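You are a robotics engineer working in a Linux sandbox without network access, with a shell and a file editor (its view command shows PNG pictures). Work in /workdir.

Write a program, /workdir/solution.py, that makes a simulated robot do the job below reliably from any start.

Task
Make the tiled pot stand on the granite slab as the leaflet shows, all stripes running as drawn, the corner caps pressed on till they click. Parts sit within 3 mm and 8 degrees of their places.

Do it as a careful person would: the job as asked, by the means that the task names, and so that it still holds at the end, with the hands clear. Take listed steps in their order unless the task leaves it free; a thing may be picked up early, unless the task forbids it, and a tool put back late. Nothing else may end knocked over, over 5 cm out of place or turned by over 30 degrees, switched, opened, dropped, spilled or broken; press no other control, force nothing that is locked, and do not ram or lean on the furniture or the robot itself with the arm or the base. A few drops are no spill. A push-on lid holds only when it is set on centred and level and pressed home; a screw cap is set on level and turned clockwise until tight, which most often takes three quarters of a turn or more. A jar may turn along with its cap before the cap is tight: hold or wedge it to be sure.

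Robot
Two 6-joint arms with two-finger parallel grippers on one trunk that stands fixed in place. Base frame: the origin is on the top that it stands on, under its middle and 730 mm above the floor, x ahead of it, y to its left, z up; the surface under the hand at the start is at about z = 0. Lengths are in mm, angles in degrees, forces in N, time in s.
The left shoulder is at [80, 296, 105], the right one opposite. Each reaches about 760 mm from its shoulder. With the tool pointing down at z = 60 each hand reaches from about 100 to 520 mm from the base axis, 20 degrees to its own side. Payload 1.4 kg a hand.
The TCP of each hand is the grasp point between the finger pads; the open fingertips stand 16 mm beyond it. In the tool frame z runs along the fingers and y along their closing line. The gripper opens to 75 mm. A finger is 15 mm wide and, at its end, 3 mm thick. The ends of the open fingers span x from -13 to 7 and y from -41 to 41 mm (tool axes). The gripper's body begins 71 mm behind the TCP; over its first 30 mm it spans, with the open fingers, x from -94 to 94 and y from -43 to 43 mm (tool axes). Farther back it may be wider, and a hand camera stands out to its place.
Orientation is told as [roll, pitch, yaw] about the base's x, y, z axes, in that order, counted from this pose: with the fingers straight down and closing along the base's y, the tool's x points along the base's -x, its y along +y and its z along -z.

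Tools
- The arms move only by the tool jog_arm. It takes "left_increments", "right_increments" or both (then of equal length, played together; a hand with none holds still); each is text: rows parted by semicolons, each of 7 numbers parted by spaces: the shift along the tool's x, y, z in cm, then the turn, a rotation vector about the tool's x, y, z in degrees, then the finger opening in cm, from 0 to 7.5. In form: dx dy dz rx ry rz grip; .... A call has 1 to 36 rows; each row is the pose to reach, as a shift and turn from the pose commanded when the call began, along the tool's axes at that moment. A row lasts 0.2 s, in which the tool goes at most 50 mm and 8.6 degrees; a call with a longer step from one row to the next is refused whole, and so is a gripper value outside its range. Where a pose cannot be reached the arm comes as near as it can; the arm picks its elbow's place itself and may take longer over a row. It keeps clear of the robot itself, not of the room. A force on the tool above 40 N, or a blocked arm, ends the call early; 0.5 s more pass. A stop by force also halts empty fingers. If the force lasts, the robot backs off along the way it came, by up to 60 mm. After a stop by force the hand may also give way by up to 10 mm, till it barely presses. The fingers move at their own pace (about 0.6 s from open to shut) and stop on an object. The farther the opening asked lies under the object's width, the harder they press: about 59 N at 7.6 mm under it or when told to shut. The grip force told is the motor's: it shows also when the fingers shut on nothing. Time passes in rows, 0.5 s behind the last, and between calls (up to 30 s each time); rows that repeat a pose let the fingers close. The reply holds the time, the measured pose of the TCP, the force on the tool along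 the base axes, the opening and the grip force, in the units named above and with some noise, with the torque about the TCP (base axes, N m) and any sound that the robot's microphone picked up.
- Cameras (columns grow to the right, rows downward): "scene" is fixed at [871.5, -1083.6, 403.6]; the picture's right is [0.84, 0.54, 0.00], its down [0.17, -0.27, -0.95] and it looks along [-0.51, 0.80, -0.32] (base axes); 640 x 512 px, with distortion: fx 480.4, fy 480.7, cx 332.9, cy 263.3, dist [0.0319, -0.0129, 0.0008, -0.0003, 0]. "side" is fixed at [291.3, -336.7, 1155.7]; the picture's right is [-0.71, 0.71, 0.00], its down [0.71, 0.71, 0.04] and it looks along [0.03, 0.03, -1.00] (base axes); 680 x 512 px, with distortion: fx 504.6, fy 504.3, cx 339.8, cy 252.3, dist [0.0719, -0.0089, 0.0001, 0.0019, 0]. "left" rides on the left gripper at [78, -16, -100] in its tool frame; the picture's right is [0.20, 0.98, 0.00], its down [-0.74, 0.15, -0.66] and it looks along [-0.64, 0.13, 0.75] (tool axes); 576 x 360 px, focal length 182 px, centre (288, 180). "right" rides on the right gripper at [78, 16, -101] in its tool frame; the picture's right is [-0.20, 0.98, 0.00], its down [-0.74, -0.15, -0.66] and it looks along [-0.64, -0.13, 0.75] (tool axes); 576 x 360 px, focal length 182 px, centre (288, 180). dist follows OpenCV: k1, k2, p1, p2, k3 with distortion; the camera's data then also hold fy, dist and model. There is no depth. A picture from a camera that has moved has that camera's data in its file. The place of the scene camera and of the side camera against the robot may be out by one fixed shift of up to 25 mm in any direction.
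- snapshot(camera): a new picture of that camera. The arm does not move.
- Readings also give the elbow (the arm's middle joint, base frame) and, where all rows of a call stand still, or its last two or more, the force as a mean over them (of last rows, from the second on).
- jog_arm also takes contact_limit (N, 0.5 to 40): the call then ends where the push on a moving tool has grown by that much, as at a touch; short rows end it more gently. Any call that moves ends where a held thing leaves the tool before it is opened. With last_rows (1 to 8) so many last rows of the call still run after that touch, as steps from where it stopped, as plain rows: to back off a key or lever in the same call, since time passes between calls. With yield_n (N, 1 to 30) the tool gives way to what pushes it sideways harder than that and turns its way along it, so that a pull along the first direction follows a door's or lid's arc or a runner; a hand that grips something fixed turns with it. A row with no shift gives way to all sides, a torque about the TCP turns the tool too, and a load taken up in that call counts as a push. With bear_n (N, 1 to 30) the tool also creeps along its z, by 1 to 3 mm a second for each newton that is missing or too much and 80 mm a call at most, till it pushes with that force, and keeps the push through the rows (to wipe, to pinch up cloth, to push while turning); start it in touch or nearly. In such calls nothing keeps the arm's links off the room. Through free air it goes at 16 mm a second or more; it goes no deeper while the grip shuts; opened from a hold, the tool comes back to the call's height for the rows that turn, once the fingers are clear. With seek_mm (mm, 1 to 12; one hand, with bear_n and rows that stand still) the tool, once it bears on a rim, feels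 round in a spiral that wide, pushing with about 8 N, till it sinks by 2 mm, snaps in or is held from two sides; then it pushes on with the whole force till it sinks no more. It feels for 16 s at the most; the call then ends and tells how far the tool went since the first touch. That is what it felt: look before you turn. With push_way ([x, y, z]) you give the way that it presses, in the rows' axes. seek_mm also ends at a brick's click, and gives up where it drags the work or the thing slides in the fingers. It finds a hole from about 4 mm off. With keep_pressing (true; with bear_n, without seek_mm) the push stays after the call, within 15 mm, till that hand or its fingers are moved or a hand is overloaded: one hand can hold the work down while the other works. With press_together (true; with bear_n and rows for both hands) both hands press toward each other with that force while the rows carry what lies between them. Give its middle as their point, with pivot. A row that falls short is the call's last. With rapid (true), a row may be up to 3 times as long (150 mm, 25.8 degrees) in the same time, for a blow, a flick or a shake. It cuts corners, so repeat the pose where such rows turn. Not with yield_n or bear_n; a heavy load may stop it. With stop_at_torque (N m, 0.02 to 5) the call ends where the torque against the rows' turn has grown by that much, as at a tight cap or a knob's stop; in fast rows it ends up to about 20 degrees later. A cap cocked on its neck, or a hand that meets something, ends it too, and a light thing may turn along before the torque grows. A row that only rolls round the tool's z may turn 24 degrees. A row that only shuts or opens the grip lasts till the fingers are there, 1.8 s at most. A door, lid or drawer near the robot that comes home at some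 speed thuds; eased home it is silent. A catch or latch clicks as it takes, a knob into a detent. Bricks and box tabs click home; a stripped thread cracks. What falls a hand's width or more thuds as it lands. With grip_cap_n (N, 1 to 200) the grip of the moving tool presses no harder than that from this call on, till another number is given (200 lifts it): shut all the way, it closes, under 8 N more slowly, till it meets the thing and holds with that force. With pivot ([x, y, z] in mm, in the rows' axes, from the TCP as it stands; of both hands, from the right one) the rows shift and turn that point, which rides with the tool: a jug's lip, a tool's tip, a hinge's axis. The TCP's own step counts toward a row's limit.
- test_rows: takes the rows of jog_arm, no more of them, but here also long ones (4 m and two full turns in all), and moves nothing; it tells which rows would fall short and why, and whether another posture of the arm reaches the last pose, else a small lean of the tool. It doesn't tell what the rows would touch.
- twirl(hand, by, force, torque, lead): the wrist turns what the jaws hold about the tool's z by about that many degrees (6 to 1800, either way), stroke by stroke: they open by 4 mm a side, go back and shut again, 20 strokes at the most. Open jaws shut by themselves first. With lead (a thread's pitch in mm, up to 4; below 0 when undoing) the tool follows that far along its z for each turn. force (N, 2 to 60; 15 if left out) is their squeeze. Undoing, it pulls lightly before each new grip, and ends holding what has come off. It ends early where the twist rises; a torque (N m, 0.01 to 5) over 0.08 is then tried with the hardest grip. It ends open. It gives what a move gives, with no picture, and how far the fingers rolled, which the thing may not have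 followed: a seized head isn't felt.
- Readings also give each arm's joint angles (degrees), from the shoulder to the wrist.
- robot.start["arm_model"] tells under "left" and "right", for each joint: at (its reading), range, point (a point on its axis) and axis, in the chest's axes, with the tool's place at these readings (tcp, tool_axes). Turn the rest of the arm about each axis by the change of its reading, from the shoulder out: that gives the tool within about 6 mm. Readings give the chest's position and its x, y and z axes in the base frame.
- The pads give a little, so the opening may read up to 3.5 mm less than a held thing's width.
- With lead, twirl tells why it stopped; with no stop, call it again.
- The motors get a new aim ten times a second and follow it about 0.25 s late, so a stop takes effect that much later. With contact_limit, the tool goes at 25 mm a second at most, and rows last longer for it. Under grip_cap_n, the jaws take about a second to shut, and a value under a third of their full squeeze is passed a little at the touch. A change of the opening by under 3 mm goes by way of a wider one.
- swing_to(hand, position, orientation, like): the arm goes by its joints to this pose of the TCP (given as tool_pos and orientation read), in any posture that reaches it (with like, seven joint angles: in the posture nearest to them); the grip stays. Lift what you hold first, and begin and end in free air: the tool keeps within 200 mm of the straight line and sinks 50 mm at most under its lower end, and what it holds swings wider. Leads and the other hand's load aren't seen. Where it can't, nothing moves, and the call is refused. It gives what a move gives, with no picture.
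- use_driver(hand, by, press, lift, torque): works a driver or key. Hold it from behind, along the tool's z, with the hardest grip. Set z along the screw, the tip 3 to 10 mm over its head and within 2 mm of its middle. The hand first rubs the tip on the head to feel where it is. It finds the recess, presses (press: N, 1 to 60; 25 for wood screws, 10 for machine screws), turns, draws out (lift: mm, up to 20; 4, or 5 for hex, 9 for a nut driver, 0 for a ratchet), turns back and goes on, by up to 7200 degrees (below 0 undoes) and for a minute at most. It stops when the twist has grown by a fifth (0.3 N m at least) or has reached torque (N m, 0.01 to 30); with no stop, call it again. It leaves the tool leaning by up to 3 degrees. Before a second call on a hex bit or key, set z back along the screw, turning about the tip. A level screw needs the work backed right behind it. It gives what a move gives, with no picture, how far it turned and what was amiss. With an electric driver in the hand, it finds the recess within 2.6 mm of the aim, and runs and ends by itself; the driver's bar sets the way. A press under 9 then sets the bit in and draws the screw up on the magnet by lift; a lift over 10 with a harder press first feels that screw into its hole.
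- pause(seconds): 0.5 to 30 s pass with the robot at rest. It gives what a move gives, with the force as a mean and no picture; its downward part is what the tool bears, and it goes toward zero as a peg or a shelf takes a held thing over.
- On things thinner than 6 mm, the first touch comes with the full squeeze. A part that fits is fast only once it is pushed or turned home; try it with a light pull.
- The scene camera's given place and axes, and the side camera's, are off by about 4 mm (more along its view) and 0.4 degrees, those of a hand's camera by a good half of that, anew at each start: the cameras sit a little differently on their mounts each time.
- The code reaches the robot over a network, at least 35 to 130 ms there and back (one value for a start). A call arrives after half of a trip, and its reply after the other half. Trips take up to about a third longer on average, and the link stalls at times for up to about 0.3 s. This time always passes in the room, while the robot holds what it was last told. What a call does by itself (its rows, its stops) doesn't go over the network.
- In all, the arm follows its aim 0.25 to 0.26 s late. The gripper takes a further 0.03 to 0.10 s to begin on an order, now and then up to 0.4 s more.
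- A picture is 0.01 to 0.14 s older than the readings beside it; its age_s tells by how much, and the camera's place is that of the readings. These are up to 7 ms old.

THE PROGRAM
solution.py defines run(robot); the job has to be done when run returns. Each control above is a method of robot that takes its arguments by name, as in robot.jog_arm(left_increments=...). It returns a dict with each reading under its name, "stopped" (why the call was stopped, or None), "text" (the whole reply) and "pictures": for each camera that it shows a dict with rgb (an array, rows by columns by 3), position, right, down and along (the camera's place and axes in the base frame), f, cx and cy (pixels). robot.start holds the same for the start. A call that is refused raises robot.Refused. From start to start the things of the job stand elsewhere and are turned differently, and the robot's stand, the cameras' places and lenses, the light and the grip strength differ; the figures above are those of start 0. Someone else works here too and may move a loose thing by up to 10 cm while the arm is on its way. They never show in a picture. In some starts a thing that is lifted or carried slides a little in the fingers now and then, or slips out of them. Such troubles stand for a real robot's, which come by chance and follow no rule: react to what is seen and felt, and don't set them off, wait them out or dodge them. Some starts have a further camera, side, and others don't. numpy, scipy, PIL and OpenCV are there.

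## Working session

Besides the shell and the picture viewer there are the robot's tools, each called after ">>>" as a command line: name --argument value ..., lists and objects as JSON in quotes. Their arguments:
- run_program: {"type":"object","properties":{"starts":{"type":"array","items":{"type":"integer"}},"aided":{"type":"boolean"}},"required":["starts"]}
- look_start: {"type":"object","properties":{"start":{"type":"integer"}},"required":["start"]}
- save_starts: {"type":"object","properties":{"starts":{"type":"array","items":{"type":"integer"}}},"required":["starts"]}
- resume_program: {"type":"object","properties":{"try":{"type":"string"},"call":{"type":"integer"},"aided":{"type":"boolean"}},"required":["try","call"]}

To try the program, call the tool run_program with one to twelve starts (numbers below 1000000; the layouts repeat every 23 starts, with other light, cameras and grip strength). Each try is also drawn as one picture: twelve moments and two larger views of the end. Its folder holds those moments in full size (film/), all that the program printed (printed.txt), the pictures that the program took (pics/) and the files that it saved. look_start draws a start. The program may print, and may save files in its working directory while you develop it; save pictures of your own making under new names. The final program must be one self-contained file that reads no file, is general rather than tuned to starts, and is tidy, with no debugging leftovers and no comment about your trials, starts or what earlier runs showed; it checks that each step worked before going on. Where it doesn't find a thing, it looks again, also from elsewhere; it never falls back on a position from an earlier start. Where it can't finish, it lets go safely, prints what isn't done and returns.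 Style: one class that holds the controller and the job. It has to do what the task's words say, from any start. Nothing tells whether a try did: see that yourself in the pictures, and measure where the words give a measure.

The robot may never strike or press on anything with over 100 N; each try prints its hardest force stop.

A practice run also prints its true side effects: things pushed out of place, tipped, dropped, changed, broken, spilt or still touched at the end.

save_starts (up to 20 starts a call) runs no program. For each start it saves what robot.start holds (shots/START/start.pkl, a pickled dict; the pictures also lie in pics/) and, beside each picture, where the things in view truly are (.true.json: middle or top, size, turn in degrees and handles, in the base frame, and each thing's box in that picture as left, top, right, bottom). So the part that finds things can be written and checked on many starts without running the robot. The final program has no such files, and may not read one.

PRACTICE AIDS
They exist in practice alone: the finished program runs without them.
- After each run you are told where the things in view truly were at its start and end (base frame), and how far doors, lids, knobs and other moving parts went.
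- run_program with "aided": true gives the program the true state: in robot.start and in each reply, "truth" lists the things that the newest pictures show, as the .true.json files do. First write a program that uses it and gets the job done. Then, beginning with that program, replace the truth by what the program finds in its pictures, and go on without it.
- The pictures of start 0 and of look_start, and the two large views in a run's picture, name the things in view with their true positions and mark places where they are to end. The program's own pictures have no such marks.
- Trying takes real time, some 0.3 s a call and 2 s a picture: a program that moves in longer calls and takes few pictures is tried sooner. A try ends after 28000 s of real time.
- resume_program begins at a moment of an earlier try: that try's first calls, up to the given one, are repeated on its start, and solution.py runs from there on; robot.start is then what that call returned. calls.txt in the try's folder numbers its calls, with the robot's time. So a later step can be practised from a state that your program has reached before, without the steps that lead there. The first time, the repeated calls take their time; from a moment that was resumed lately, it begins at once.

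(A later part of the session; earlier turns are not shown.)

```bash
cd /workdir/dev; cat src/a_head.py
```

```text
"""Assembles the tiled pot stand: corner caps, edge strips, centre tile, grey tiles, cream tiles.

Lengths are in mm, angles in degrees.  Poses are 4 x 4 matrices; a part's frame lies in the
middle of its underside, with x along its stripes or its length.
"""
import itertools
from contextlib import suppress
from functools import lru_cache
from types import SimpleNamespace as Record

import cv2
import numpy as np
from scipy.spatial.transform import Rotation

cv2.setNumThreads(1)

# ---------------------------------------------------------------------------- the kit
SLAB_HALF, SLAB_BOTTOM, SLAB_TOP, PIN_TOP = 102.0, 3.0, 16.0, 24.0
PITCH, RIDGE, BEVEL = 52.0, 5.6, 0.6
RIB = ((1.4, 0), (1.4, 2.9), (0, RIDGE))        # half of a rib's section, as (side, height)
BORDER, DOWEL, HOLE_RADIUS = 89.5, 50.0, 3.4
THICKNESS = 11.0
STEPS = ("cap", "strip", "centre", "grey", "cream")
NAMES = {"cap": "corner cap", "strip": "edge strip", "centre": "centre tile",
         "grey": "grey tile", "cream": "cream tile"}
TILES = ("centre", "grey", "cream")
HALF = {"cap": (9.0, 9.0), "strip": (78.0, 9.0), "centre": (24.0, 24.0),
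        "grey": (24.0, 24.0), "cream": (24.0, 24.0)}
# One quarter of the pattern as (x, y, direction); the rest follows by quarter turns.
QUARTER = {"cap": (BORDER, BORDER, 0), "strip": (0, BORDER, 0), "centre": (0, 0, 0),
           "grey": (0, PITCH, 0), "cream": (PITCH, PITCH, 0)}
# The tiles' bands from the middle outward, as (outer limit, brightness).
BANDS = {"centre": ((6.6, .45), (9.8, 1), (15.15, .45), (19.45, 1), (24, .45)),
         "grey": ((2.7, .35), (7.65, .5), (14.6, 1), (18.65, .5), (21.1, .8), (24, .5)),
         "cream": ((3.85, .55), (8.9, 1), (11, .8), (14.55, 1), (20.15, .65), (24, 1))}
TABLE_SHADE = 0.3
# Each kind's range of warmth and of brightness against the table.
COLOURS = {"cap": (0.15, 1, 0.6, 9), "strip": (0.05, 0.5, 0.5, 1.6), "centre": (0, 0.5, 1.2, 9),
           "grey": (-0.12, 0.12, 1.2, 9), "cream": (-0.05, 0.25, 1.4, 9)}
LEAFLET_HALF, LEAFLET_LENGTH, LEAFLET_LEAN, WALL_GAP = 210.0, 297.0, 60.0, 145.0

# ---------------------------------------------------------------------------- the robot
SIDES = {"left": 1, "right": -1}
JOINT_MIN = np.array([-148, -88, 16, -88, 2, -118.0])
JOINT_MAX = np.array([173, 118, 175, 88, 178, 118.0])
FRICTION = np.array([0.25, 0.65, 0.6, 0.55, 0.55, 0.38])     # lag of a sliding joint
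# An arm's model: joint offsets, sag, shift and turn of its foot, shift and turn of its camera.
MODEL = np.array([0.0] * 6 + [0, 0.3, 0.6, 0.45, -0.43, 0] + [0, 0, 0, 0, -0.6, 0] + [0] * 6)
MODEL_SPREAD = np.array([1.5, 1.5, 2, 3, 3, 2, 0.01, 0.15, 0.6, 0.3, 0.2, 0.01,
                         12, 8, 5, 0.5, 0.6, 0.3, 0.7, 0.7, 0.7, 0.3, 0.3, 0.3])
FOLDED = np.array([35, -10, 105, 84, 90, 0.0])
PARKED = np.array([12, -16, 62, 80, 90, 0.0])     # with the hand high above the other's way
STRETCHED = 70.0                                # elbow angle under which the hand settles late
OPEN = 75.0
CARRY_HEIGHT = 48.0
EASY_REACH, FULL_REACH = 490.0, 830.0           # from a shoulder to a part
RUN_UP = 11.0                                   # from the fingertips to a part that they shove
PATIENCE = 24                                   # steps without a part put in its place
TILTS = (0, 12, -12, 22, -24, 31, -33, 39)      # of the fingers about their closing line
DEPTH = {"cap": 7.0, "strip": 6.5, "centre": 5.8, "grey": 5.8, "cream": 5.3}     # of the grip
TIP, TIP_BACK, TIP_FRONT = 16.0, -6.0, 4.5     # the corners with which a finger first touches
FOCUS, MIDDLE, PICTURE = 181.8, np.array([287.5, 179.5]), (360, 576)
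# A finger's sections from tip to root as (z, x of its back, x of its front, thickness).
FINGER = ((14, -6.5, 5.7, 2.8), (-13, -27.3, 5.7, 7.7), (-47, -49, 5.7, 22), (-66, -63, 10, 24))
# Balls (x, y, z, radius) that cover upper arm, forearm, wrist and gripper in their frames.
BALLS = tuple(np.array(balls, float) for balls in (
    [(0, 0, z, 48) for z in (0, 66, 132, 198, 264)],
    [(-30, 0, 25, 45)] + [(-60, 0, z, 40) for z in (65, 110, 155, 200)],
    [(0, 0, 0, 44), (0, 0, 74, 42)],
    [(-44, 0, -125, 38), (35, 0, -118, 22), (80, 0, -106, 24)]
    + [(x, y, -84, 26) for x in (-12, -70) for y in (-24, 24)]))
# The left gripper and an arm's foot with the room that the robot keeps round them.
GUARDED = np.array([(-44, 0, -125, 38), (35, -8, -118, 22), (76, -16, -128, 24)]
                   + [(x, y, -77, 26) for x in (-12, -68) for y in (-43, 0, 43)], float)
FOOT = np.array([41, 112, 35.0])
# Balls that cover the mast and the arms' feet.
TRUNK = np.array([(0, 0, 25, 52), (0, 0, 70, 46)] + [(-z / 4, 0, 110 + z, 42) for z in range(0, 500, 40)]
                 + [(60, y, z, 44) for y in (300, -300) for z in (10, 55)], float)

# Colour channels in which an edge is brighter on a known side.
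LIGHT, BRASS, ANY = np.full(3, 1 / 3), np.array([0.55, 0, -0.85]), np.zeros(3)


# ---------------------------------------------------------------------------- geometry
def shift(x=0.0, y=0.0, z=0.0):
    pose = np.eye(4)
    pose[:3, 3] = x, y, z
    return pose


def spin(axis, angle):
    """Turn (or array of turns) about coordinate axis 0, 1 or 2."""
    angle = np.radians(angle)
    pose = np.zeros(np.shape(angle) + (4, 4))
    i, j = (axis + 1) % 3, (axis + 2) % 3
    pose[..., axis, axis] = pose[..., 3, 3] = 1
    pose[..., i, i] = pose[..., j, j] = np.cos(angle)
    pose[..., j, i] = np.sin(angle)
    pose[..., i, j] = -pose[..., j, i]
    return pose


def flat(x, y, yaw, z=0.0):
    return shift(x, y, z) @ spin(2, yaw)


def heading(pose):
    return np.degrees(np.arctan2(pose[..., 1, 0], pose[..., 0, 0]))


def lean(pose):
    return np.degrees(np.arccos(np.clip(pose[2, 2], -1, 1)))


def levelled(pose, z):
    return flat(pose[0, 3], pose[1, 3], heading(pose), z)


def from_vector(vector):
    """Pose from a shift and a rotation vector."""
    pose = shift(*vector[:3])
    pose[:3, :3] = cv2.Rodrigues(np.radians(np.array(vector[3:6], float)))[0]
    return pose


def to_vector(pose):
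    turn = Rotation.from_matrix(pose[..., :3, :3]).as_rotvec(degrees=True)
    return np.concatenate([pose[..., :3, 3], turn], axis=-1)


def inverse(pose):
    return np.linalg.inv(pose)


def carry(pose, points):
    """Points of a frame (or of an array of frames) in its parent's coordinates."""
    return points @ np.swapaxes(pose[..., :3, :3], -1, -2) + pose[..., None, :3, 3]


def length(vectors):
    return np.sqrt(np.sum(np.square(vectors), axis=-1))


def wrap(angle, period=360.0):
    return (angle + period / 2) % period - period / 2


def box_distance(points, pose, half):
    """Signed distance of points from a box that stands on the xy plane of its frame."""
    out = np.abs(carry(inverse(pose), points) - (0, 0, half[2])) - half
    return length(np.maximum(out, 0)) + np.minimum(out.max(axis=-1), 0)


def segment_distance(points, start, end):
    along = end - start
    part = np.clip(np.sum((points - start) * along, -1) / np.sum(along * along, -1), 0, 1)
    return length(points - start - part[..., None] * along)


def leaflet_distance(points, leaflet):
    """Signed distance from the leaning leaflet and the wall behind it.

    The leaflet's frame lies in the middle of its foot, with x toward the wall.
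    """
    x, y, z = np.moveaxis(carry(inverse(leaflet), points), -1, 0)
    slope = np.radians(LEAFLET_LEAN)
    front = z * np.cos(slope) - x * np.sin(slope)
    beside = np.maximum(np.abs(y) - LEAFLET_HALF, z - LEAFLET_LENGTH * np.sin(slope))
    return np.minimum(np.maximum(front, beside), WALL_GAP - x)


def half_size(kind):
    return np.array([*HALF[kind], THICKNESS / 2])


def outline(kind):
    """Points round the underside of a part."""
    x, y = HALF[kind]
    return np.array([(a, b, 0) for a in np.linspace(-x, x, 2 + int(x // 16)) for b in (-y, 0, y)])


def overlap(first, second):
    """Whether two parts claim the same piece of table."""
    return any(box_distance(carry(a.pose, 0.8 * outline(a.kind) + (0, 0, THICKNESS / 2)), b.pose,
                            half_size(b.kind)).min() < 0
               for a, b in ((first, second), (second, first)))


def loose_part(kind, pose, sharpness=0.6, inserted=False):
    """A part that is not yet known to be in its place, and how sharply it has been seen."""
    return Record(kind=kind, pose=pose, sharpness=sharpness, inserted=inserted, nudges=0)


def width(kind):
    return 2 * HALF[kind][1]


# ---------------------------------------------------------------------------- kinematics
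def links(side, q):
    """Frames of upper arm, forearm, wrist and tool for joint angles q, from the shoulder."""
    q = np.moveaxis(np.asarray(q, float), -1, 0)
    upper = spin(2, -side * q[0]) @ shift(x=20) @ spin(1, q[1])
    fore = upper @ shift(z=264) @ spin(1, q[2])
    wrist = fore @ shift(x=-60, z=245) @ spin(1, q[3])
    tool = (wrist @ shift(z=74) @ spin(0, side * (90 - q[4])) @ spin(2, -side * q[5])
            @ shift(x=44, z=166.3))
    return upper, fore, wrist, tool


def to_polar(q):
    """Joint angles with the three pitch joints told as wrist radius, height and pitch."""
    upper, fore = np.radians(q[..., 1]), np.radians(q[..., 1] + q[..., 2])
    polar = np.array(q, float)
    polar[..., 1] = 264 * np.sin(upper) + 245 * np.sin(fore) - 60 * np.cos(fore)
    polar[..., 2] = 264 * np.cos(upper) + 245 * np.cos(fore) + 60 * np.sin(fore)
    polar[..., 3] = q[..., 1:4].sum(axis=-1)
    return polar


def from_polar(polar):
    """The inverse of to_polar; not a number where the wrist is out of reach."""
    radius, height, fore = polar[..., 1], polar[..., 2], np.hypot(60, 245)
    cosine = (radius ** 2 + height ** 2 - 264 ** 2 - fore ** 2) / (2 * 264 * fore)
    bend = np.arccos(np.where(np.abs(cosine) < 1.01, np.clip(cosine, -1, 1), np.nan))
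    q = np.array(polar, float)
    q[..., 1] = np.degrees(np.arctan2(radius, height)
                           - np.arctan2(fore * np.sin(bend), 264 + fore * np.cos(bend)))
    q[..., 2] = np.degrees(bend + np.arctan2(60, 245))
    q[..., 3] = polar[..., 3] - q[..., 1] - q[..., 2]
    return q


def solve_joints(side, tool):
    """Joint angles for a tool pose that is told from the shoulder."""
    hub = (tool @ shift(x=-44, z=-166.3))[..., :3, 3]
    azimuth = np.degrees(np.arctan2(hub[..., 1], hub[..., 0]))
    axes = spin(2, -azimuth) @ tool
    pitch = np.arctan2(axes[..., 0, 2], axes[..., 2, 2]) % (2 * np.pi)
    return from_polar(np.stack([
        -side * azimuth, length(hub[..., :2]) - 20 - 74 * np.sin(pitch),
        hub[..., 2] - 74 * np.cos(pitch), np.degrees(pitch),
        90 + side * np.degrees(np.arcsin(np.clip(axes[..., 1, 2], -1, 1))),
        -side * np.degrees(np.arctan2(axes[..., 1, 0], axes[..., 1, 1]))], axis=-1))


def joint_room(q):
    """Degrees to the nearest joint limit; negative where out of range or reach."""
    return np.nan_to_num(np.minimum(q - JOINT_MIN, JOINT_MAX - q).min(axis=-1), nan=-99)


def joint_errors(q, model):
    """What the joints truly stand beyond their readings: offsets and sag under weight."""
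    pitch = np.radians(np.cumsum(q[..., 1:4], axis=-1))
    wrist = np.sin(pitch[..., 2])
    fore = np.sin(pitch[..., 1] - 0.24) + 0.3 * wrist
    sag = np.stack([0 * wrist, 1.3 * np.sin(pitch[..., 0]) + fore, fore, wrist,
                    np.cos(np.radians(q[..., 4])) * np.cos(pitch[..., 2]), 0 * wrist], axis=-1)
    return model[:6] + model[6:12] * sag


def camera_mount(side):
    axes = np.array([[0.2029 * side, -0.7385, -0.6429], [0.9792, 0.1531 * side, 0.1332 * side],
                     [0.0, -0.6566, 0.7543]])
    mount = shift(78.14, -16.25 * side, -100.66)
    mount[:3, :3] = Rotation.from_matrix(axes).as_matrix()
    return mount


def shoulder(side):
    return shift(60, 300 * side, 105)


def reached(arm, q):
    """Where the links of an arm truly are when its joints read q."""
    return [arm.base @ frame for frame in links(arm.side, q + joint_errors(q, arm.model))]


def tool_pose(arm, q):
    return reached(arm, q)[3]


def joints_for(arm, pose):
    """The readings at which the tool truly has this pose."""
    true = solve_joints(arm.side, inverse(arm.base) @ pose)
    return true - joint_errors(true - joint_errors(true, arm.model), arm.model)


def set_model(arm, model):
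    arm.model = model
    arm.base = shoulder(arm.side) @ from_vector(model[12:18])
    arm.mount = shift(z=TIP) @ from_vector(model[18:24]) @ shift(z=-TIP) @ arm.finger_mount


def lookout_postures():
    """An even spread of postures from which a hand camera overlooks the table."""
    low, high = (-125, 190, 170, 130, 65, -112), (100, 480, 330, 190, 115, 112)
    postures = from_polar(np.random.default_rng(0).uniform(low, high, (5500, 6)))
    tips = shoulder(1) @ links(1, postures)[3] @ shift(z=TIP)
    return postures[(joint_room(postures) > 3) & (tips[:, 2, 3] > 85)]


def finger_corners(opening):
    """Corners in the tool frame, by finger, section and corner."""
    return np.array([[[(x, sign * (opening / 2 + y), z) for x in (back, front) for y in (0, thick)]
                      for z, back, front, thick in FINGER] for sign in (1, -1)])


def arm_balls(arm, q):
    """Centres and radii of the balls that cover an arm but for its fingers."""
    balls = [part.copy() for part in BALLS]
    balls[3][1:3, 1] = -arm.side * np.array([8, 16])
    centres = [carry(frame, part[:, :3]) for frame, part in zip(reached(arm, q), balls)]
    return np.concatenate(centres, axis=-2), np.concatenate(balls)[:, 3]


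def guard_room(side, q, opening):
    """How far a hand stays from its own upper arm and from the arms' feet."""
    upper, _, _, tool = links(side, q)
    tips = finger_corners(opening).reshape(-1, 3)
    centres = carry(tool, np.vstack([GUARDED[:, :3] * (1, side, 1), tips]))
    gaps = [segment_distance(centres, *np.moveaxis(carry(upper, BALLS[0][[0, -1], :3]), -2, 0)[..., None, :]) - 42]
    gaps += [box_distance(centres, shift(0, y, -105), FOOT) for y in (0, -600 * side)]
    return (np.min(gaps, axis=0) - np.r_[GUARDED[:, 3], np.zeros(len(tips))]).min(axis=-1)


def paced(side, path, step, turn):
    """Picks rows from a dense joint path so that the tool starts and stops softly."""
    tools = links(side, path)[3]
    moves = to_vector(inverse(tools[:-1]) @ tools[1:])
    effort = np.maximum(length(moves[:, :3]) / step, length(moves[:, 3:]) / turn) + 1e-9
    effort = np.r_[0, np.cumsum(effort)]
    speed = np.ones(int(effort[-1] + 3))
    speed[[1, -2]], speed[[0, -1]] = 0.7, 0.3
    marks = np.cumsum(speed) / speed.sum() * effort[-1]
    return np.stack([np.interp(marks, effort, joint) for joint in path.T], axis=1)


def between(corners, count=16):
    """A dense path of straight legs through the given corners."""
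    legs = [np.linspace(a, b, count, endpoint=False) for a, b in zip(corners, corners[1:])]
    return np.concatenate(legs + [[corners[-1]]])


def finger_skin(opening):
    """Points that lie densely on the fingers' long edges, in the tool frame."""
    corners = finger_corners(opening)
    edges = [np.linspace(corners[:, k], corners[:, k + 1], 5) for k in range(len(FINGER) - 1)]
    return np.reshape(edges, (-1, 3))


def symmetries(kind):
    """The turns that leave a part looking the same."""
    return spin(2, np.arange(0.0, 360, {"cap": 20, "centre": 90}.get(kind, 180)))


@lru_cache(None)
def grasps(kind):
    """The ways to hold a part: the tool's poses in its frame, and what each one costs."""
    poses, costs = [], []
    yaws = range(0, 360, {"cap": 20, "strip": 180}.get(kind, 90))
    for yaw, tilt, along in itertools.product(yaws, TILTS, (0, 28, -28, 62, -62)):
        if along and kind != "strip":
            continue
        tool = spin(2, yaw) @ spin(1, 180 - tilt)
        anchor = np.clip((TIP_BACK + TIP_FRONT) / 2 + tilt / 7.5, TIP_BACK, TIP_FRONT)
        tips = carry(tool, np.array([(x, 0, TIP) for x in (anchor, TIP_BACK, TIP_FRONT)]))
        height = THICKNESS - DEPTH[kind] - 0.045 * abs(tilt) - tips[:, 2].min()
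        poses.append(shift(along - tips[0, 0], -tips[0, 1], height) @ tool)
        costs.append((tilt / 22) ** 2 + (along / 30) ** 2)
    return np.array(poses), np.array(costs)


@lru_cache(None)
def pokes():
    """The ways to set the shut fingertips on the middle of a part, and what each one costs."""
    tilts = np.outer((20, 35, 46, 53, 58, 62), (1, -1)).ravel()
    ways = list(itertools.product(range(0, 360, 15), (0, *tilts)))
    poses = [shift(z=THICKNESS + FINGER[0][3] * abs(np.sin(np.radians(tilt))))
             @ spin(2, yaw) @ spin(0, tilt) @ spin(1, 180) @ shift(z=-TIP) for yaw, tilt in ways]
    return np.array(poses), np.array([(tilt / 15) ** 2 for _, tilt in ways])


# ---------------------------------------------------------------------------- pictures
def project(points):
    """Pixels of points in camera coordinates; points behind it land far outside."""
    depth = points[..., 2:]
    return np.where(depth > 5, points[..., :2] / np.maximum(depth, 5) * FOCUS + MIDDLE, -1e3)


def sample(image, pixels):
    pixels = np.clip(pixels, -1e3, 2e3).astype(np.float32)
    grid = pixels.reshape(len(pixels), -1, 2)
    values = cv2.remap(np.asarray(image, np.float32), grid, None, cv2.INTER_LINEAR)
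    return values.reshape(pixels.shape[:-1] + image.shape[2:])


def fill_hull(mask, pixels, value):
    hull = cv2.convexHull(np.clip(pixels, -3e3, 3e3).astype(np.float32))
    cv2.fillConvexPoly(mask, np.round(hull).astype(np.int32), value)


def straight_edge(start, end, dark_side, channel=LIGHT, spacing=3.0):
    """Samples of an edge, one per row: point, tangent, way to its dark side, channel."""
    start, end = np.array(start, float), np.array(end, float)
    count = max(2, int(length(end - start) / spacing) + 1)
    rest = np.r_[(end - start) / length(end - start), dark_side, channel]
    return np.c_[np.linspace(start, end, count), np.tile(rest, (count, 1))]


def round_edge(centre, radius, angles, outward, channel):
    way = np.c_[np.cos(angles), np.sin(angles), 0 * angles]
    return np.c_[centre + radius * way, np.cross((0, 0, 1), way), outward * way,
                 np.tile(channel, (len(angles), 1))]


def moved_edges(pose, edges):
    turn = pose[:3, :3].T
    return np.c_[carry(pose, edges[:, :3]), edges[:, 3:6] @ turn, edges[:, 6:9] @ turn,
                 edges[:, 9:]]


def hidden(eye, points, pose, half):
    """Which points a box hides from the eye."""
    local = inverse(pose @ shift(z=THICKNESS / 2))
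    start = carry(local, eye[None])
    ray = carry(local, points) - start
    ray[np.abs(ray) < 1e-9] = 1e-9
    near, far = (-half - start) / ray, (half - start) / ray
    enter, leave = np.minimum(near, far).max(axis=1), np.maximum(near, far).min(axis=1)
    return (enter < leave) & (enter < 1) & (leave > 0)


def find_edges(view, pose, edges, reach):
    """Looks across each edge sample for the true edge, up to reach pixels away.

    Returns the samples that can be seen, the pixels found, their normals and whether found.
    """
    points = carry(pose, edges[:, :3])
    pixels = project(points)
    seen = sample(view.clear, pixels) > 0.99
    if not seen.any():
        return edges[seen], pixels[seen], pixels[seen], seen[seen]
    edges, points, pixels = edges[seen], points[seen], pixels[seen]
    tangent = project(points + 0.1 * edges[:, 3:6] @ pose[:3, :3].T) - pixels
    tangent /= length(tangent)[:, None] + 1e-12
    normal = tangent[:, ::-1] * (-1, 1)
    dark = project(points + 0.1 * edges[:, 6:9] @ pose[:3, :3].T) - pixels
    normal *= np.where(np.sum(dark * normal, 1) < 0, -1, 1)[:, None]
    offsets = np.arange(-reach - 1, reach + 1.01, 0.5)
    track = pixels[:, None] + normal[:, None] * offsets[:, None]
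    tracks = track[:, None] + np.array([-0.8, 0, 0.8])[:, None, None] * tangent[:, None, None]
    profile = sample(view.image, tracks).mean(axis=1)
    step = profile[:, :-3] - profile[:, 3:]
    offsets = offsets[:-3] + 0.75
    grey = step.mean(axis=2)
    unsigned = np.sqrt(grey ** 2 + 2 * np.sum((step - grey[..., None]) ** 2, axis=2))
    strength = np.where(edges[:, 9:12].any(axis=1)[:, None],
                        np.einsum("nkc,nc->nk", step, edges[:, 9:12]), unsigned)
    peak = (strength[:, 1:-1] >= strength[:, :-2]) & (strength[:, 1:-1] > strength[:, 2:])
    rating = peak * strength[:, 1:-1] / (1 + (offsets[1:-1] / reach) ** 2)
    best, rows = rating.argmax(axis=1) + 1, np.arange(len(edges))
    before, top, after = (strength[rows, best + k] for k in (-1, 0, 1))
    fine = np.clip(0.5 * (after - before) / np.maximum(2 * top - before - after, 1e-6), -1, 1)
    found = (rating.max(axis=1) > 0) & (top > 4)
    return edges, pixels + normal * (offsets[best] + 0.5 * fine)[:, None], normal, found


def fit_pose(view, prior, samples, spread, reaches=(5, 3, 2, 1.5), start=None):
    """Refines a thing's pose in the camera's frame so that its edges meet the picture's.

    spread is how far the pose may change, along and about the thing's own axes.  Blur moves
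    all edges alike toward their dark side; that swell is found along with the pose.
    """
    stiffness = np.diag(1 / np.square(np.r_[spread, 0.1]))
    pose, swell = prior if start is None else start, 0.0
    for reach in reaches:
        edges, pixels, normal, found = find_edges(view, pose, samples, reach)
        if found.sum() < 6:
            return Record(pose=prior, count=0, share=0.0)
        points, pixels, normal = edges[found, :3], pixels[found], normal[found]
        for scale in (reach / 2, reach / 3, reach / 4):
            seen = carry(pose, points)
            miss = np.sum((project(seen) - pixels) * normal, axis=1) + swell
            slope = np.c_[normal, -np.sum(normal * seen[:, :2], 1) / seen[:, 2]]
            slope = slope * FOCUS / seen[:, 2:] @ pose[:3, :3]
            jacobian = np.c_[slope, np.radians(np.cross(points, slope)), np.ones(len(miss))]
            weighted = jacobian.T / (1 + (miss / scale) ** 2) / 0.5 ** 2
            information = weighted @ jacobian + stiffness
            pull = weighted @ miss + stiffness @ np.r_[to_vector(inverse(prior) @ pose), swell]
            change = -np.linalg.solve(information, pull)
            pose, swell = pose @ from_vector(change), swell + change[6]
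    found[found] = np.abs(miss) < 0.8
    view.swell = swell  #dbg
    return Record(pose=pose, count=found.sum(), share=found.mean(), edges=edges, met=found,
                  information=information[:6, :6])
```

```bash
cd /workdir/dev; cat src/b_vision.py
```

```text
def hand_mask(mount, opening):
    """1 where the camera sees past its own gripper."""
    mask = np.zeros(PICTURE, np.uint8)
    mask[3:-3, 3:-3] = 1
    fingers = project(carry(inverse(mount), finger_corners(opening)))
    for finger in fingers:
        for section in range(len(FINGER) - 1):
            fill_hull(mask, finger[section:section + 2].reshape(-1, 2), 0)
    body = [(x, y, z) for x in (-92, 12) for y in (-45, 45) for z in (-62, -100)]
    fill_hull(mask, project(carry(inverse(mount), np.array(body, float))), 0)
    return cv2.erode(mask, np.ones((5, 5), np.uint8))


def finger_edges(opening):
    """The fingers' outline as their own camera sees it, in the tool frame."""
    edges = []
    for sign, finger in zip((1, -1), finger_corners(opening)):
        for start, end, dark in ((finger[0, 3], finger[1, 3], (0, -sign, 0)),
                                 (finger[1, 3], finger[2, 3], (0, -sign, 0)),
                                 (finger[0, 2], finger[0, 3], (0, 0, -1)),
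                                 (finger[0, 2], finger[0, 0], (0, sign, 0)),
                                 (finger[0, 0], finger[1, 0], (0, sign, 0))):
            trim = 0.2 * (end - start)
            edges.append(straight_edge(start + trim, end - trim, dark, spacing=2))
    return np.vstack(edges)


def quarters(eye):
    """The four quarter turns, each with the eye as it is seen from the turned frame."""
    return [(turn, turn[:3, :3].T @ eye) for turn in spin(2, np.arange(4) * 90.0)]


def slab_edges(eye, ribs=True):
    """The slab's rim and the sides of its ribs as they show to an eye in its frame."""
    edges = []
    for turn, (_, ahead, above) in quarters(eye):
        y, z = ((SLAB_HALF, SLAB_BOTTOM + BEVEL / 2) if ahead > SLAB_HALF
                else (SLAB_HALF - BEVEL, SLAB_TOP))
        lines = [straight_edge((-94, y, z), (94, y, z), (0, 1, 0), LIGHT, 5)]
        for rib, cell in itertools.product((-1.5, -0.5, 0.5, 1.5), (-1, 0, 1)) if ribs else ():
            slant = (rib * PITCH - ahead) / (above - SLAB_TOP)
            y, z = np.add((rib * PITCH, SLAB_TOP), max(RIB, key=lambda at: at[0] + slant * at[1]))
            lines.append(straight_edge((cell * PITCH - 18, y, z), (cell * PITCH + 18, y, z),
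                                       (0, -1, 0), LIGHT, 6))
        edges.append(moved_edges(turn, np.vstack(lines)))
    return np.vstack(edges)


def part_edges(kind, eye, foot=False, inlaid=False):
    """A part's outline and stripes as they show to an eye in its frame.

    On the table its foot shows too; inlaid, a tile is brighter than the joints round it.
    """
    if kind == "cap":
        radius, toward = HALF[kind][0], np.arctan2(eye[1], eye[0])
        half = np.linspace(-1.35, 1.35, 14)
        sides = [straight_edge(radius * way + (0, 0, 2), radius * way + (0, 0, THICKNESS - 2),
                               way, BRASS, 2)
                 for way in np.outer((1, -1), (-np.sin(toward), np.cos(toward), 0))]
        return np.vstack([round_edge((0, 0, THICKNESS), radius, toward + np.pi + half, 1, BRASS),
                          round_edge((0, 0, THICKNESS), radius + BEVEL, toward + half, 1, ANY),
                          round_edge((0, 0, 0), radius, toward + half, 1, BRASS), *sides])
    edges, bands, top = [], BANDS.get(kind, ()), THICKNESS - BEVEL / 2
    for index, (turn, (_, ahead, _)) in enumerate(quarters(eye)):
        along, out = HALF[kind][::-1] if index % 2 else HALF[kind]
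        side = (ahead - out) * THICKNESS * FOCUS / length(eye) ** 2       # its breadth in pixels
        lines = [straight_edge((2 - along, out, z), (along - 2, out, z), (0, 1, 0),
                               LIGHT if inlaid and bands else ANY, 1.5 if along < 10 else 4)
                 for z, shows in ((top, not 0 < side < 2.5), (0, foot and side > 0)) if shows]
        for (limit, inner), (_, outer) in zip(bands, bands[1:]):
            if abs(inner - outer) > 0.25 and (kind == "centre" or index % 2 == 0):
                half = (limit if kind == "centre" else along) - 2
                lines.append(straight_edge((-half, limit, THICKNESS), (half, limit, THICKNESS),
                                           (0, np.sign(inner - outer), 0), LIGHT, 4))
        if kind == "strip" and index % 2 == 0:
            lines.append(round_edge((DOWEL, 0, top), HOLE_RADIUS, np.arange(18) * np.pi / 9, -1, ANY))
        edges += [moved_edges(turn, line) for line in lines]
    return np.vstack(edges)


def unhidden(eye, edges, parts):
    """Which edge samples none of these parts hides or crowds."""
    seen = np.ones(len(edges), bool)
    for part in parts:
        seen &= ~hidden(eye, edges[:, :3], part.pose, half_size(part.kind) + 1)
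    return seen


def below(view, height):
    """The frame of a level plane, with its origin under the camera."""
    return shift(*view.camera[:2, 3], height)


def top_view(view, plane, scale, span):
    """The picture laid out on a frame's xy plane, span round its origin, and where it is valid."""
    steps = np.arange(-span, span, scale)
    x, y = np.meshgrid(steps, steps)
    pixels = project(carry(inverse(view.camera) @ plane, np.stack([x, y, 0 * x], axis=-1)))
    return sample(view.image, pixels), sample(view.clear, pixels) > 0.99


def best_matches(image, patterns, floor, spacing, most):
    """Peaks of the correlation with any (pattern, mask), as (score, column, row, index)."""
    size = len(patterns[0][0])
    scores = np.nan_to_num([cv2.matchTemplate(image, pattern, cv2.TM_CCOEFF_NORMED, mask=mask)
                            for pattern, mask in patterns], posinf=0, neginf=0)
    score = scores.max(axis=0)
    peaks = (score >= cv2.dilate(score, np.ones((spacing, spacing), np.uint8))) & (score > floor)
    found = [(score[row, column], column + size / 2 - 0.5, row + size / 2 - 0.5,
              scores[:, row, column].argmax()) for row, column in zip(*np.nonzero(peaks))]
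    return sorted(found, reverse=True)[:most]


def turned_grid(half, scale, yaw):
    """x and y, in a turned frame, of the pixels of a square pattern."""
    steps = np.arange(-half, half + 0.01, scale, dtype=np.float32)
    x, y = np.meshgrid(steps, steps)
    cosine, sine = np.float32(np.cos(np.radians(yaw))), np.float32(np.sin(np.radians(yaw)))
    return x * cosine + y * sine, y * cosine - x * sine


def fit_slab(view, guess, placed, spread, reaches=(5, 3, 2, 1.5)):
    """Refines the slab's pose by its own edges and those of the parts placed on it.

    The fit is sound if the edges meet the picture's in both directions, at the rim and inside.
    """
    eye = (inverse(guess) @ view.camera)[:3, 3]
    groups = [(None, slab_edges(eye))] + [
        (part, moved_edges(part.pose, part_edges(part.kind, carry(inverse(part.pose), eye[None])[0], inlaid=True)))
        for part in placed if part.kind != "cap"]
    blockers = list(placed)
    if view.held is not None:
        blockers.append(Record(kind=view.held.kind, pose=inverse(guess) @ view.tool @ view.held.pose))
    edges = np.vstack([edges[unhidden(eye, edges, [part for part in blockers if part is not owner])]
                       for owner, edges in groups])
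    fit = fit_pose(view, inverse(view.camera) @ guess, edges, spread, reaches)
    fit.sound = fit.count > 50
    if fit.sound:
        group = 2 * (np.abs(fit.edges[:, :2]).max(axis=1) > SLAB_HALF - 1) + (
            np.abs(fit.edges[:, 3]) > 0.7)
        fit.groups = [(int(np.sum(group == k)), round(float(fit.met[group == k].mean()), 2)) for k in range(4) if np.any(group == k)]  #dbg
        fit.sound = all(fit.met[group == k].mean() > 0.5 for k in range(4) if np.sum(group == k) > 9)
    return fit


def find_slab(view, placed=(), yaws=np.arange(0, 90, 7.5), least=120):
    """Finds the slab anywhere in a picture, from a rough place of the camera."""
    scale, span = 5.0, 620
    top, valid = top_view(view, below(view, SLAB_TOP), scale, span)
    grey = top.mean(axis=2)
    grey[~valid] = np.median(grey[valid])
    patterns = []
    for yaw in yaws:
        x, y = turned_grid(150, scale, yaw)
        points = np.stack([x, y, 0 * x + SLAB_TOP + 1], axis=-1)
        bright = np.maximum(np.abs(x), np.abs(y)) < SLAB_HALF
        for part in placed:
            if part.kind == "strip":
                bright &= box_distance(points, part.pose, half_size("strip")) > 0
        patterns.append((np.float32(bright), None))
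    fits, spread = [], (30, 30, 25, 4, 4, 10)
    for _, column, row, index in best_matches(grey, patterns, 0.4, 15, 3):
        guess = below(view, 0) @ flat(scale * column - span, scale * row - span, yaws[index])
        pose = inverse(view.camera) @ guess
        rim = fit_pose(view, pose, slab_edges(inverse(pose)[:3, 3], ribs=False), spread,
                       (14, 10, 6, 4))
        fits += [fit_slab(view, start, placed, spread, (8, 6, 4, 3, 2, 1.5))
                 for start in (guess, view.camera @ rim.pose)]
    fits = [fit for fit in fits if fit.count > least and fit.share > (0.65 if placed else 0.8)
            and lean(view.camera @ fit.pose) < 10]
    return max(fits, key=lambda fit: fit.count, default=None)


def find_leaflet(views, slab):
    """The leaflet's frame, from its bright foot of known width on the dark table."""
    scale, yaws = 5.0, np.arange(-70, 70.1, 2.0)
    x, y = np.meshgrid(np.arange(0, 1100, scale), np.arange(-850, 850, scale))
    ground = np.stack([x, y, 0 * x], axis=-1)
    weight = np.full(x.shape, 1e-3)
    total = 0.5 * weight
    for view in views:
        seen = carry(inverse(view.camera), ground)
        pixels = project(seen)
        near = (sample(view.clear, pixels) > 0.99) * (300 / length(seen)) ** 4
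        shade = sample(view.image, pixels).mean(axis=2) / view.table
        total += near * np.clip(2 * (shade - 1.25), 0, 1)
        weight += near
    bright = np.float32(total / weight)
    bright[box_distance(ground, slab, np.full(3, SLAB_HALF + 10)) <= 0] = 0
    scores = []
    for yaw in yaws:
        depth, side = turned_grid(340, scale, yaw)
        side = np.abs(side) - LEAFLET_HALF
        areas = ((1, (side < 0) & (depth > 0) & (depth < 35)),
                 (-1, (side < 60) & (depth < 0) & (depth > -35)),
                 (-0.4, (side > 0) & (side < 40) & (depth > 0) & (depth < 25)),
                 (-0.6, (side > 20) & (side < 100) & (depth > 0) & (depth < 120)))
        kernel = sum(sign * area / area.sum() for sign, area in areas)
        scores.append(cv2.filter2D(bright, -1, np.float32(kernel)))
    far = np.maximum(length(ground - slab[:3, 3]) - 350, 0)
    scores = (np.array(scores) - far / 1500) * (x > 250)
    index, row, column = np.unravel_index(scores.argmax(), scores.shape)
    debug("leaflet", x[row, column], y[row, column], yaws[index], float(scores.max()), float((scores * (np.hypot(x - x[row, column], y - y[row, column]) > 150)).max()))  #dbg
    return flat(x[row, column], y[row, column], yaws[index]) if scores.max() > 0.3 else None


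@lru_cache(None)
def appearance(kind, yaw, scale, blur):
    """A part on the table as seen from above, with each pixel's distance outside it."""
    half = np.ceil((1.2 * max(HALF[kind]) + 7) / scale) * scale
    x, y = np.abs(turned_grid(half, scale / 2, yaw))
    out = (np.hypot(x, y) - HALF[kind][0] if kind == "cap"
           else np.maximum(x - HALF[kind][0], y - HALF[kind][1]))
    image = np.float32(out < 0)
    if kind in BANDS:
        limits, shades = np.transpose(BANDS[kind] + ((np.inf, TABLE_SHADE),))
        across = np.where((out > 0) | (kind == "centre"), np.maximum(x, y), y)
        image = np.float32(shades[np.searchsorted(limits, across)])
    return cv2.GaussianBlur(image, (0, 0), 2 * blur / scale)[::2, ::2].copy(), out[::2, ::2]


def stand_out(view, kind, colours):
    """The colour feature in which a kind of part differs most from the table."""
    red, green, blue = np.moveaxis(colours / view.tint / view.table, -1, 0)
    if kind == "cap":
        return np.float32(np.clip((red + green) / 2 - 1.4 * blue, 0, 0.6))
    if kind == "strip":
        return np.float32(np.clip((red - green) / (red + green + 0.3) - 0.01, 0, 0.11))
    return np.float32(np.minimum((red + green + blue) / 3, 5))


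def resemblance(view, kind, pose, strict=False):
    """How well the picture shows a part of this kind at a pose in the camera's frame, 0 to 1.

    A strict judgement wants nearly all of the part in view, and in its usual colour.
    """
    whole = 0.85 if strict else 0.4
    blur = round(max(1, 1.1 * length(pose[:3, 3]) / FOCUS))
    pattern, out = appearance(kind, 0, 1.5, blur)
    steps = 1.5 * (np.arange(len(out)) - len(out) // 2)
    x, y = np.meshgrid(steps, steps)
    upper, lower = (project(carry(pose, np.stack([x, y, 0 * x + z], axis=-1)))
                    for z in (THICKNESS, 0))
    colours, clear = sample(view.image, upper), sample(view.clear, upper) > 0.99
    inside, ring = clear & (out < -2), clear & (out > 3) & (out < 9)
    if inside.sum() < whole * np.sum(out < -2) or not ring.any():
        return 0.0
    value = stand_out(view, kind, colours)
    red, green, blue = colours[inside].mean(axis=0) / view.tint / view.table
    view.colour = (float((red - blue) / (red + blue)), float(green))  #dbg
    low, high, dark, bright = COLOURS[kind]
    if strict and not (low < (red - blue) / (red + blue + 1e-6) < high and dark < green < bright):
        return 0.0
    if kind in BANDS:
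        shading = np.linalg.qr(np.c_[x[inside], y[inside], np.ones(inside.sum())])[0]
        seen, drawn = (one[inside] - shading @ (one[inside] @ shading) for one in (value, pattern))
        return seen @ drawn / (length(seen) * length(drawn) + 1e-9)
    limit = max(np.median(value[inside]) / 2, 0.2 if kind == "cap" else 0.015)
    beside = np.minimum(value, stand_out(view, kind, sample(view.image, lower))) < limit
    ends = [beside[ring & (sign * x > HALF[kind][0])] for sign in (1, -1)]
    free = min(np.mean(zone) if len(zone) else 1 - whole / 2 for zone in [beside[ring]] + ends)
    return np.mean(value[inside] > limit) * min(1, 0.3 + free)


def match_holes(view, pose, slack):
    """A strip's pose in the camera's frame, moved so that its holes meet the picture's; or None."""
    along = np.arange(-86.0, 87)
    lines = np.stack(np.broadcast_arrays(along[:, None], (0, 6, -6), THICKNESS), axis=-1)
    pixels = project(carry(pose, lines))
    middle, *sides = np.moveaxis(sample(view.image, pixels), 1, 0)
    contrast = np.min([length(middle - side) / (length(side) + 5) for side in sides], axis=0)
    contrast *= (sample(view.clear, pixels) > 0.99).all(axis=1)
    contrast = np.minimum(contrast, 0.4)
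    plain, holes = np.convolve(contrast, np.ones(7) / 7, "same"), {}
    for place in (DOWEL, -DOWEL):
        peak = np.argmax(plain * (np.abs(along - place) < slack))
        if plain[peak] > 0.14:
            holes[place] = np.average(along, weights=contrast ** 2 * (np.abs(along - along[peak]) < 7))
    if not holes:
        return None
    top = pose @ shift(x=np.mean([seen - place for place, seen in holes.items()]), z=THICKNESS)
    if len(holes) == 2:
        top[:3, 3] *= 2 * DOWEL / (holes[DOWEL] - holes[-DOWEL])
    return top @ shift(z=-THICKNESS)


def fit_part(view, kind, guess, spread, reaches=(5, 3, 2, 1.5), others=(), strict=False,
             pivot=np.eye(4)):
    """Refines a part's world pose; the result tells how well the picture bears it out.

    spread counts along and about the axes of the pivot, a pose in the part's frame.
    """
    edges = part_edges(kind, (inverse(guess) @ view.camera)[:3, 3], guess[2, 3] < 8, bool(others))
    edges = edges[unhidden(view.camera[:3, 3], moved_edges(guess, edges), others)]
    edges, prior = moved_edges(inverse(pivot), edges), inverse(view.camera) @ guess @ pivot
    start, holed = prior, True
    if kind == "strip":
        start = fit_pose(view, prior, edges, np.multiply(spread, (0.01, 1, 0.01, 0.01, 0.01, 1)),
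                         reaches).pose
        matched = match_holes(view, start @ inverse(pivot), 5 * spread[0])
        holed = matched is not None
        start, reaches = matched @ pivot if holed else start, (4, 3, 2, 1.5)
    fit = fit_pose(view, prior, edges, spread, reaches, start)
    pose = fit.pose @ inverse(pivot)
    part = loose_part(kind, view.camera @ pose, FOCUS / length(pose[:3, 3]))
    part.share, part.likeness = fit.share, holed * resemblance(view, kind, pose, strict)
    return part


def find_parts(view, plane, span, stray=None):
    """The parts that lie on a frame's xy plane, within span of its origin.

    A stray kind is sought alone, and may lie at some slant to the plane.
    """
    found = []
    spread = (6, 6, 8, 6, 6, 6) if stray else (6, 6, 1.5, 0.3, 0.3, 6)
    for kinds, scale, step in ((TILES, 2.5, 10), (("cap",), 2.5, 180), (("strip",), 3.5, 4)):
        if stray and stray not in kinds:
            continue
        top, valid = top_view(view, plane @ shift(z=THICKNESS), scale, span)
        image = stand_out(view, kinds[0], top)
        image[~valid] = kinds is TILES
        image += 0.01 * np.random.default_rng(0).standard_normal(image.shape, np.float32)
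        choices = [(kind, yaw) for kind in ([stray] if stray else kinds)
                   for yaw in range(0, 90 if kind == "centre" else 180, step)]
        border = 12 if "strip" in kinds else 0 if stray in TILES else None
        patterns = [(pattern, None if border is None else np.float32(out < border))
                    for kind, yaw in choices for pattern, out in [appearance(kind, yaw, scale, 2)]]
        for _, column, row, index in best_matches(image, patterns, 0.5, int(25 / scale), int(span / 12)):
            kind, yaw = choices[index]
            guess = plane @ flat(scale * column - span, scale * row - span, yaw)
            if kind in ("grey", "cream") and not stray:
                trials = [(kind, guess @ spin(2, turn)) for kind in TILES[1:] for turn in (0, 90)]
                kind, guess = max(trials, key=lambda trial: resemblance(
                    view, trial[0], inverse(view.camera) @ trial[1], strict=True))
            part = fit_part(view, kind, guess, spread, (6, 4, 2.5, 1.5)[not stray:], strict=not stray)
            part.colour = getattr(view, "colour", None)  #dbg
            if part.likeness > 0.72 and part.share > 0.45:
                found.append(part)
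    return found


def find_strays(view, slab, kind):
    """The parts of a kind that lie on the slab or lean on its rim, the clearest last."""
    found = find_parts(view, slab @ shift(z=SLAB_TOP + RIDGE), 150 + 1.2 * HALF[kind][0], kind)
    for side, along, turn, tilt in itertools.product(
            range(0, 360, 90), (-75, 0, 75), (-25, 0, 25), () if kind == "cap" else (10, 23, 36, 50)):
        plane = slab @ spin(2, side) @ flat(SLAB_HALF, along, turn, SLAB_TOP + RIDGE) @ spin(1, tilt)
        eye = (inverse(plane) @ view.camera)[:3, 3]
        if eye[2] > 0.45 * length(eye) and length(eye) < 330:
            found += find_parts(view, plane @ shift(x=10), 45 + 1.6 * HALF[kind][0], kind)
    return sorted(found, key=lambda part: part.share + part.likeness)


def redness(view, pose):
    """How much the picture shows of a strip's colour where the top of one at this pose would be."""
    points = np.array([(x, y, THICKNESS) for x in range(-70, 71, 10) for y in (-4, 4)])
    pixels = project(carry(inverse(view.camera) @ pose, points))
    colours = sample(view.image, pixels)[sample(view.clear, pixels) > 0.99]
    return np.median(stand_out(view, "strip", colours)) if len(colours) > 10 else 0.0


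def along_ray(view, pose, height):
    """The pose, moved to this height along the ray on which the view shows it."""
    ray = (pose @ shift(z=THICKNESS / 2) - view.camera)[:3, 3]
    return shift(*ray * (height - pose[2, 3]) / ray[2]) @ pose


def sharpness(arm, postures, points):
    """Pixels to the mm with which each posture's camera would show each point."""
    mask, sharp = hand_mask(arm.mount, arm.opening), []
    for first in range(0, len(postures), 200):
        cameras = tool_pose(arm, postures[first:first + 200]) @ arm.mount
        seen = carry(inverse(cameras), points)
        distance = length(seen)
        rise = np.maximum(cameras[:, 2, 3:] - points[:, 2], 0) / distance
        clear = sample(mask, project(seen)) > 0.99
        sharp.append(np.float32(clear * FOCUS * np.sqrt(rise) / distance))
    return np.vstack(sharp)
```

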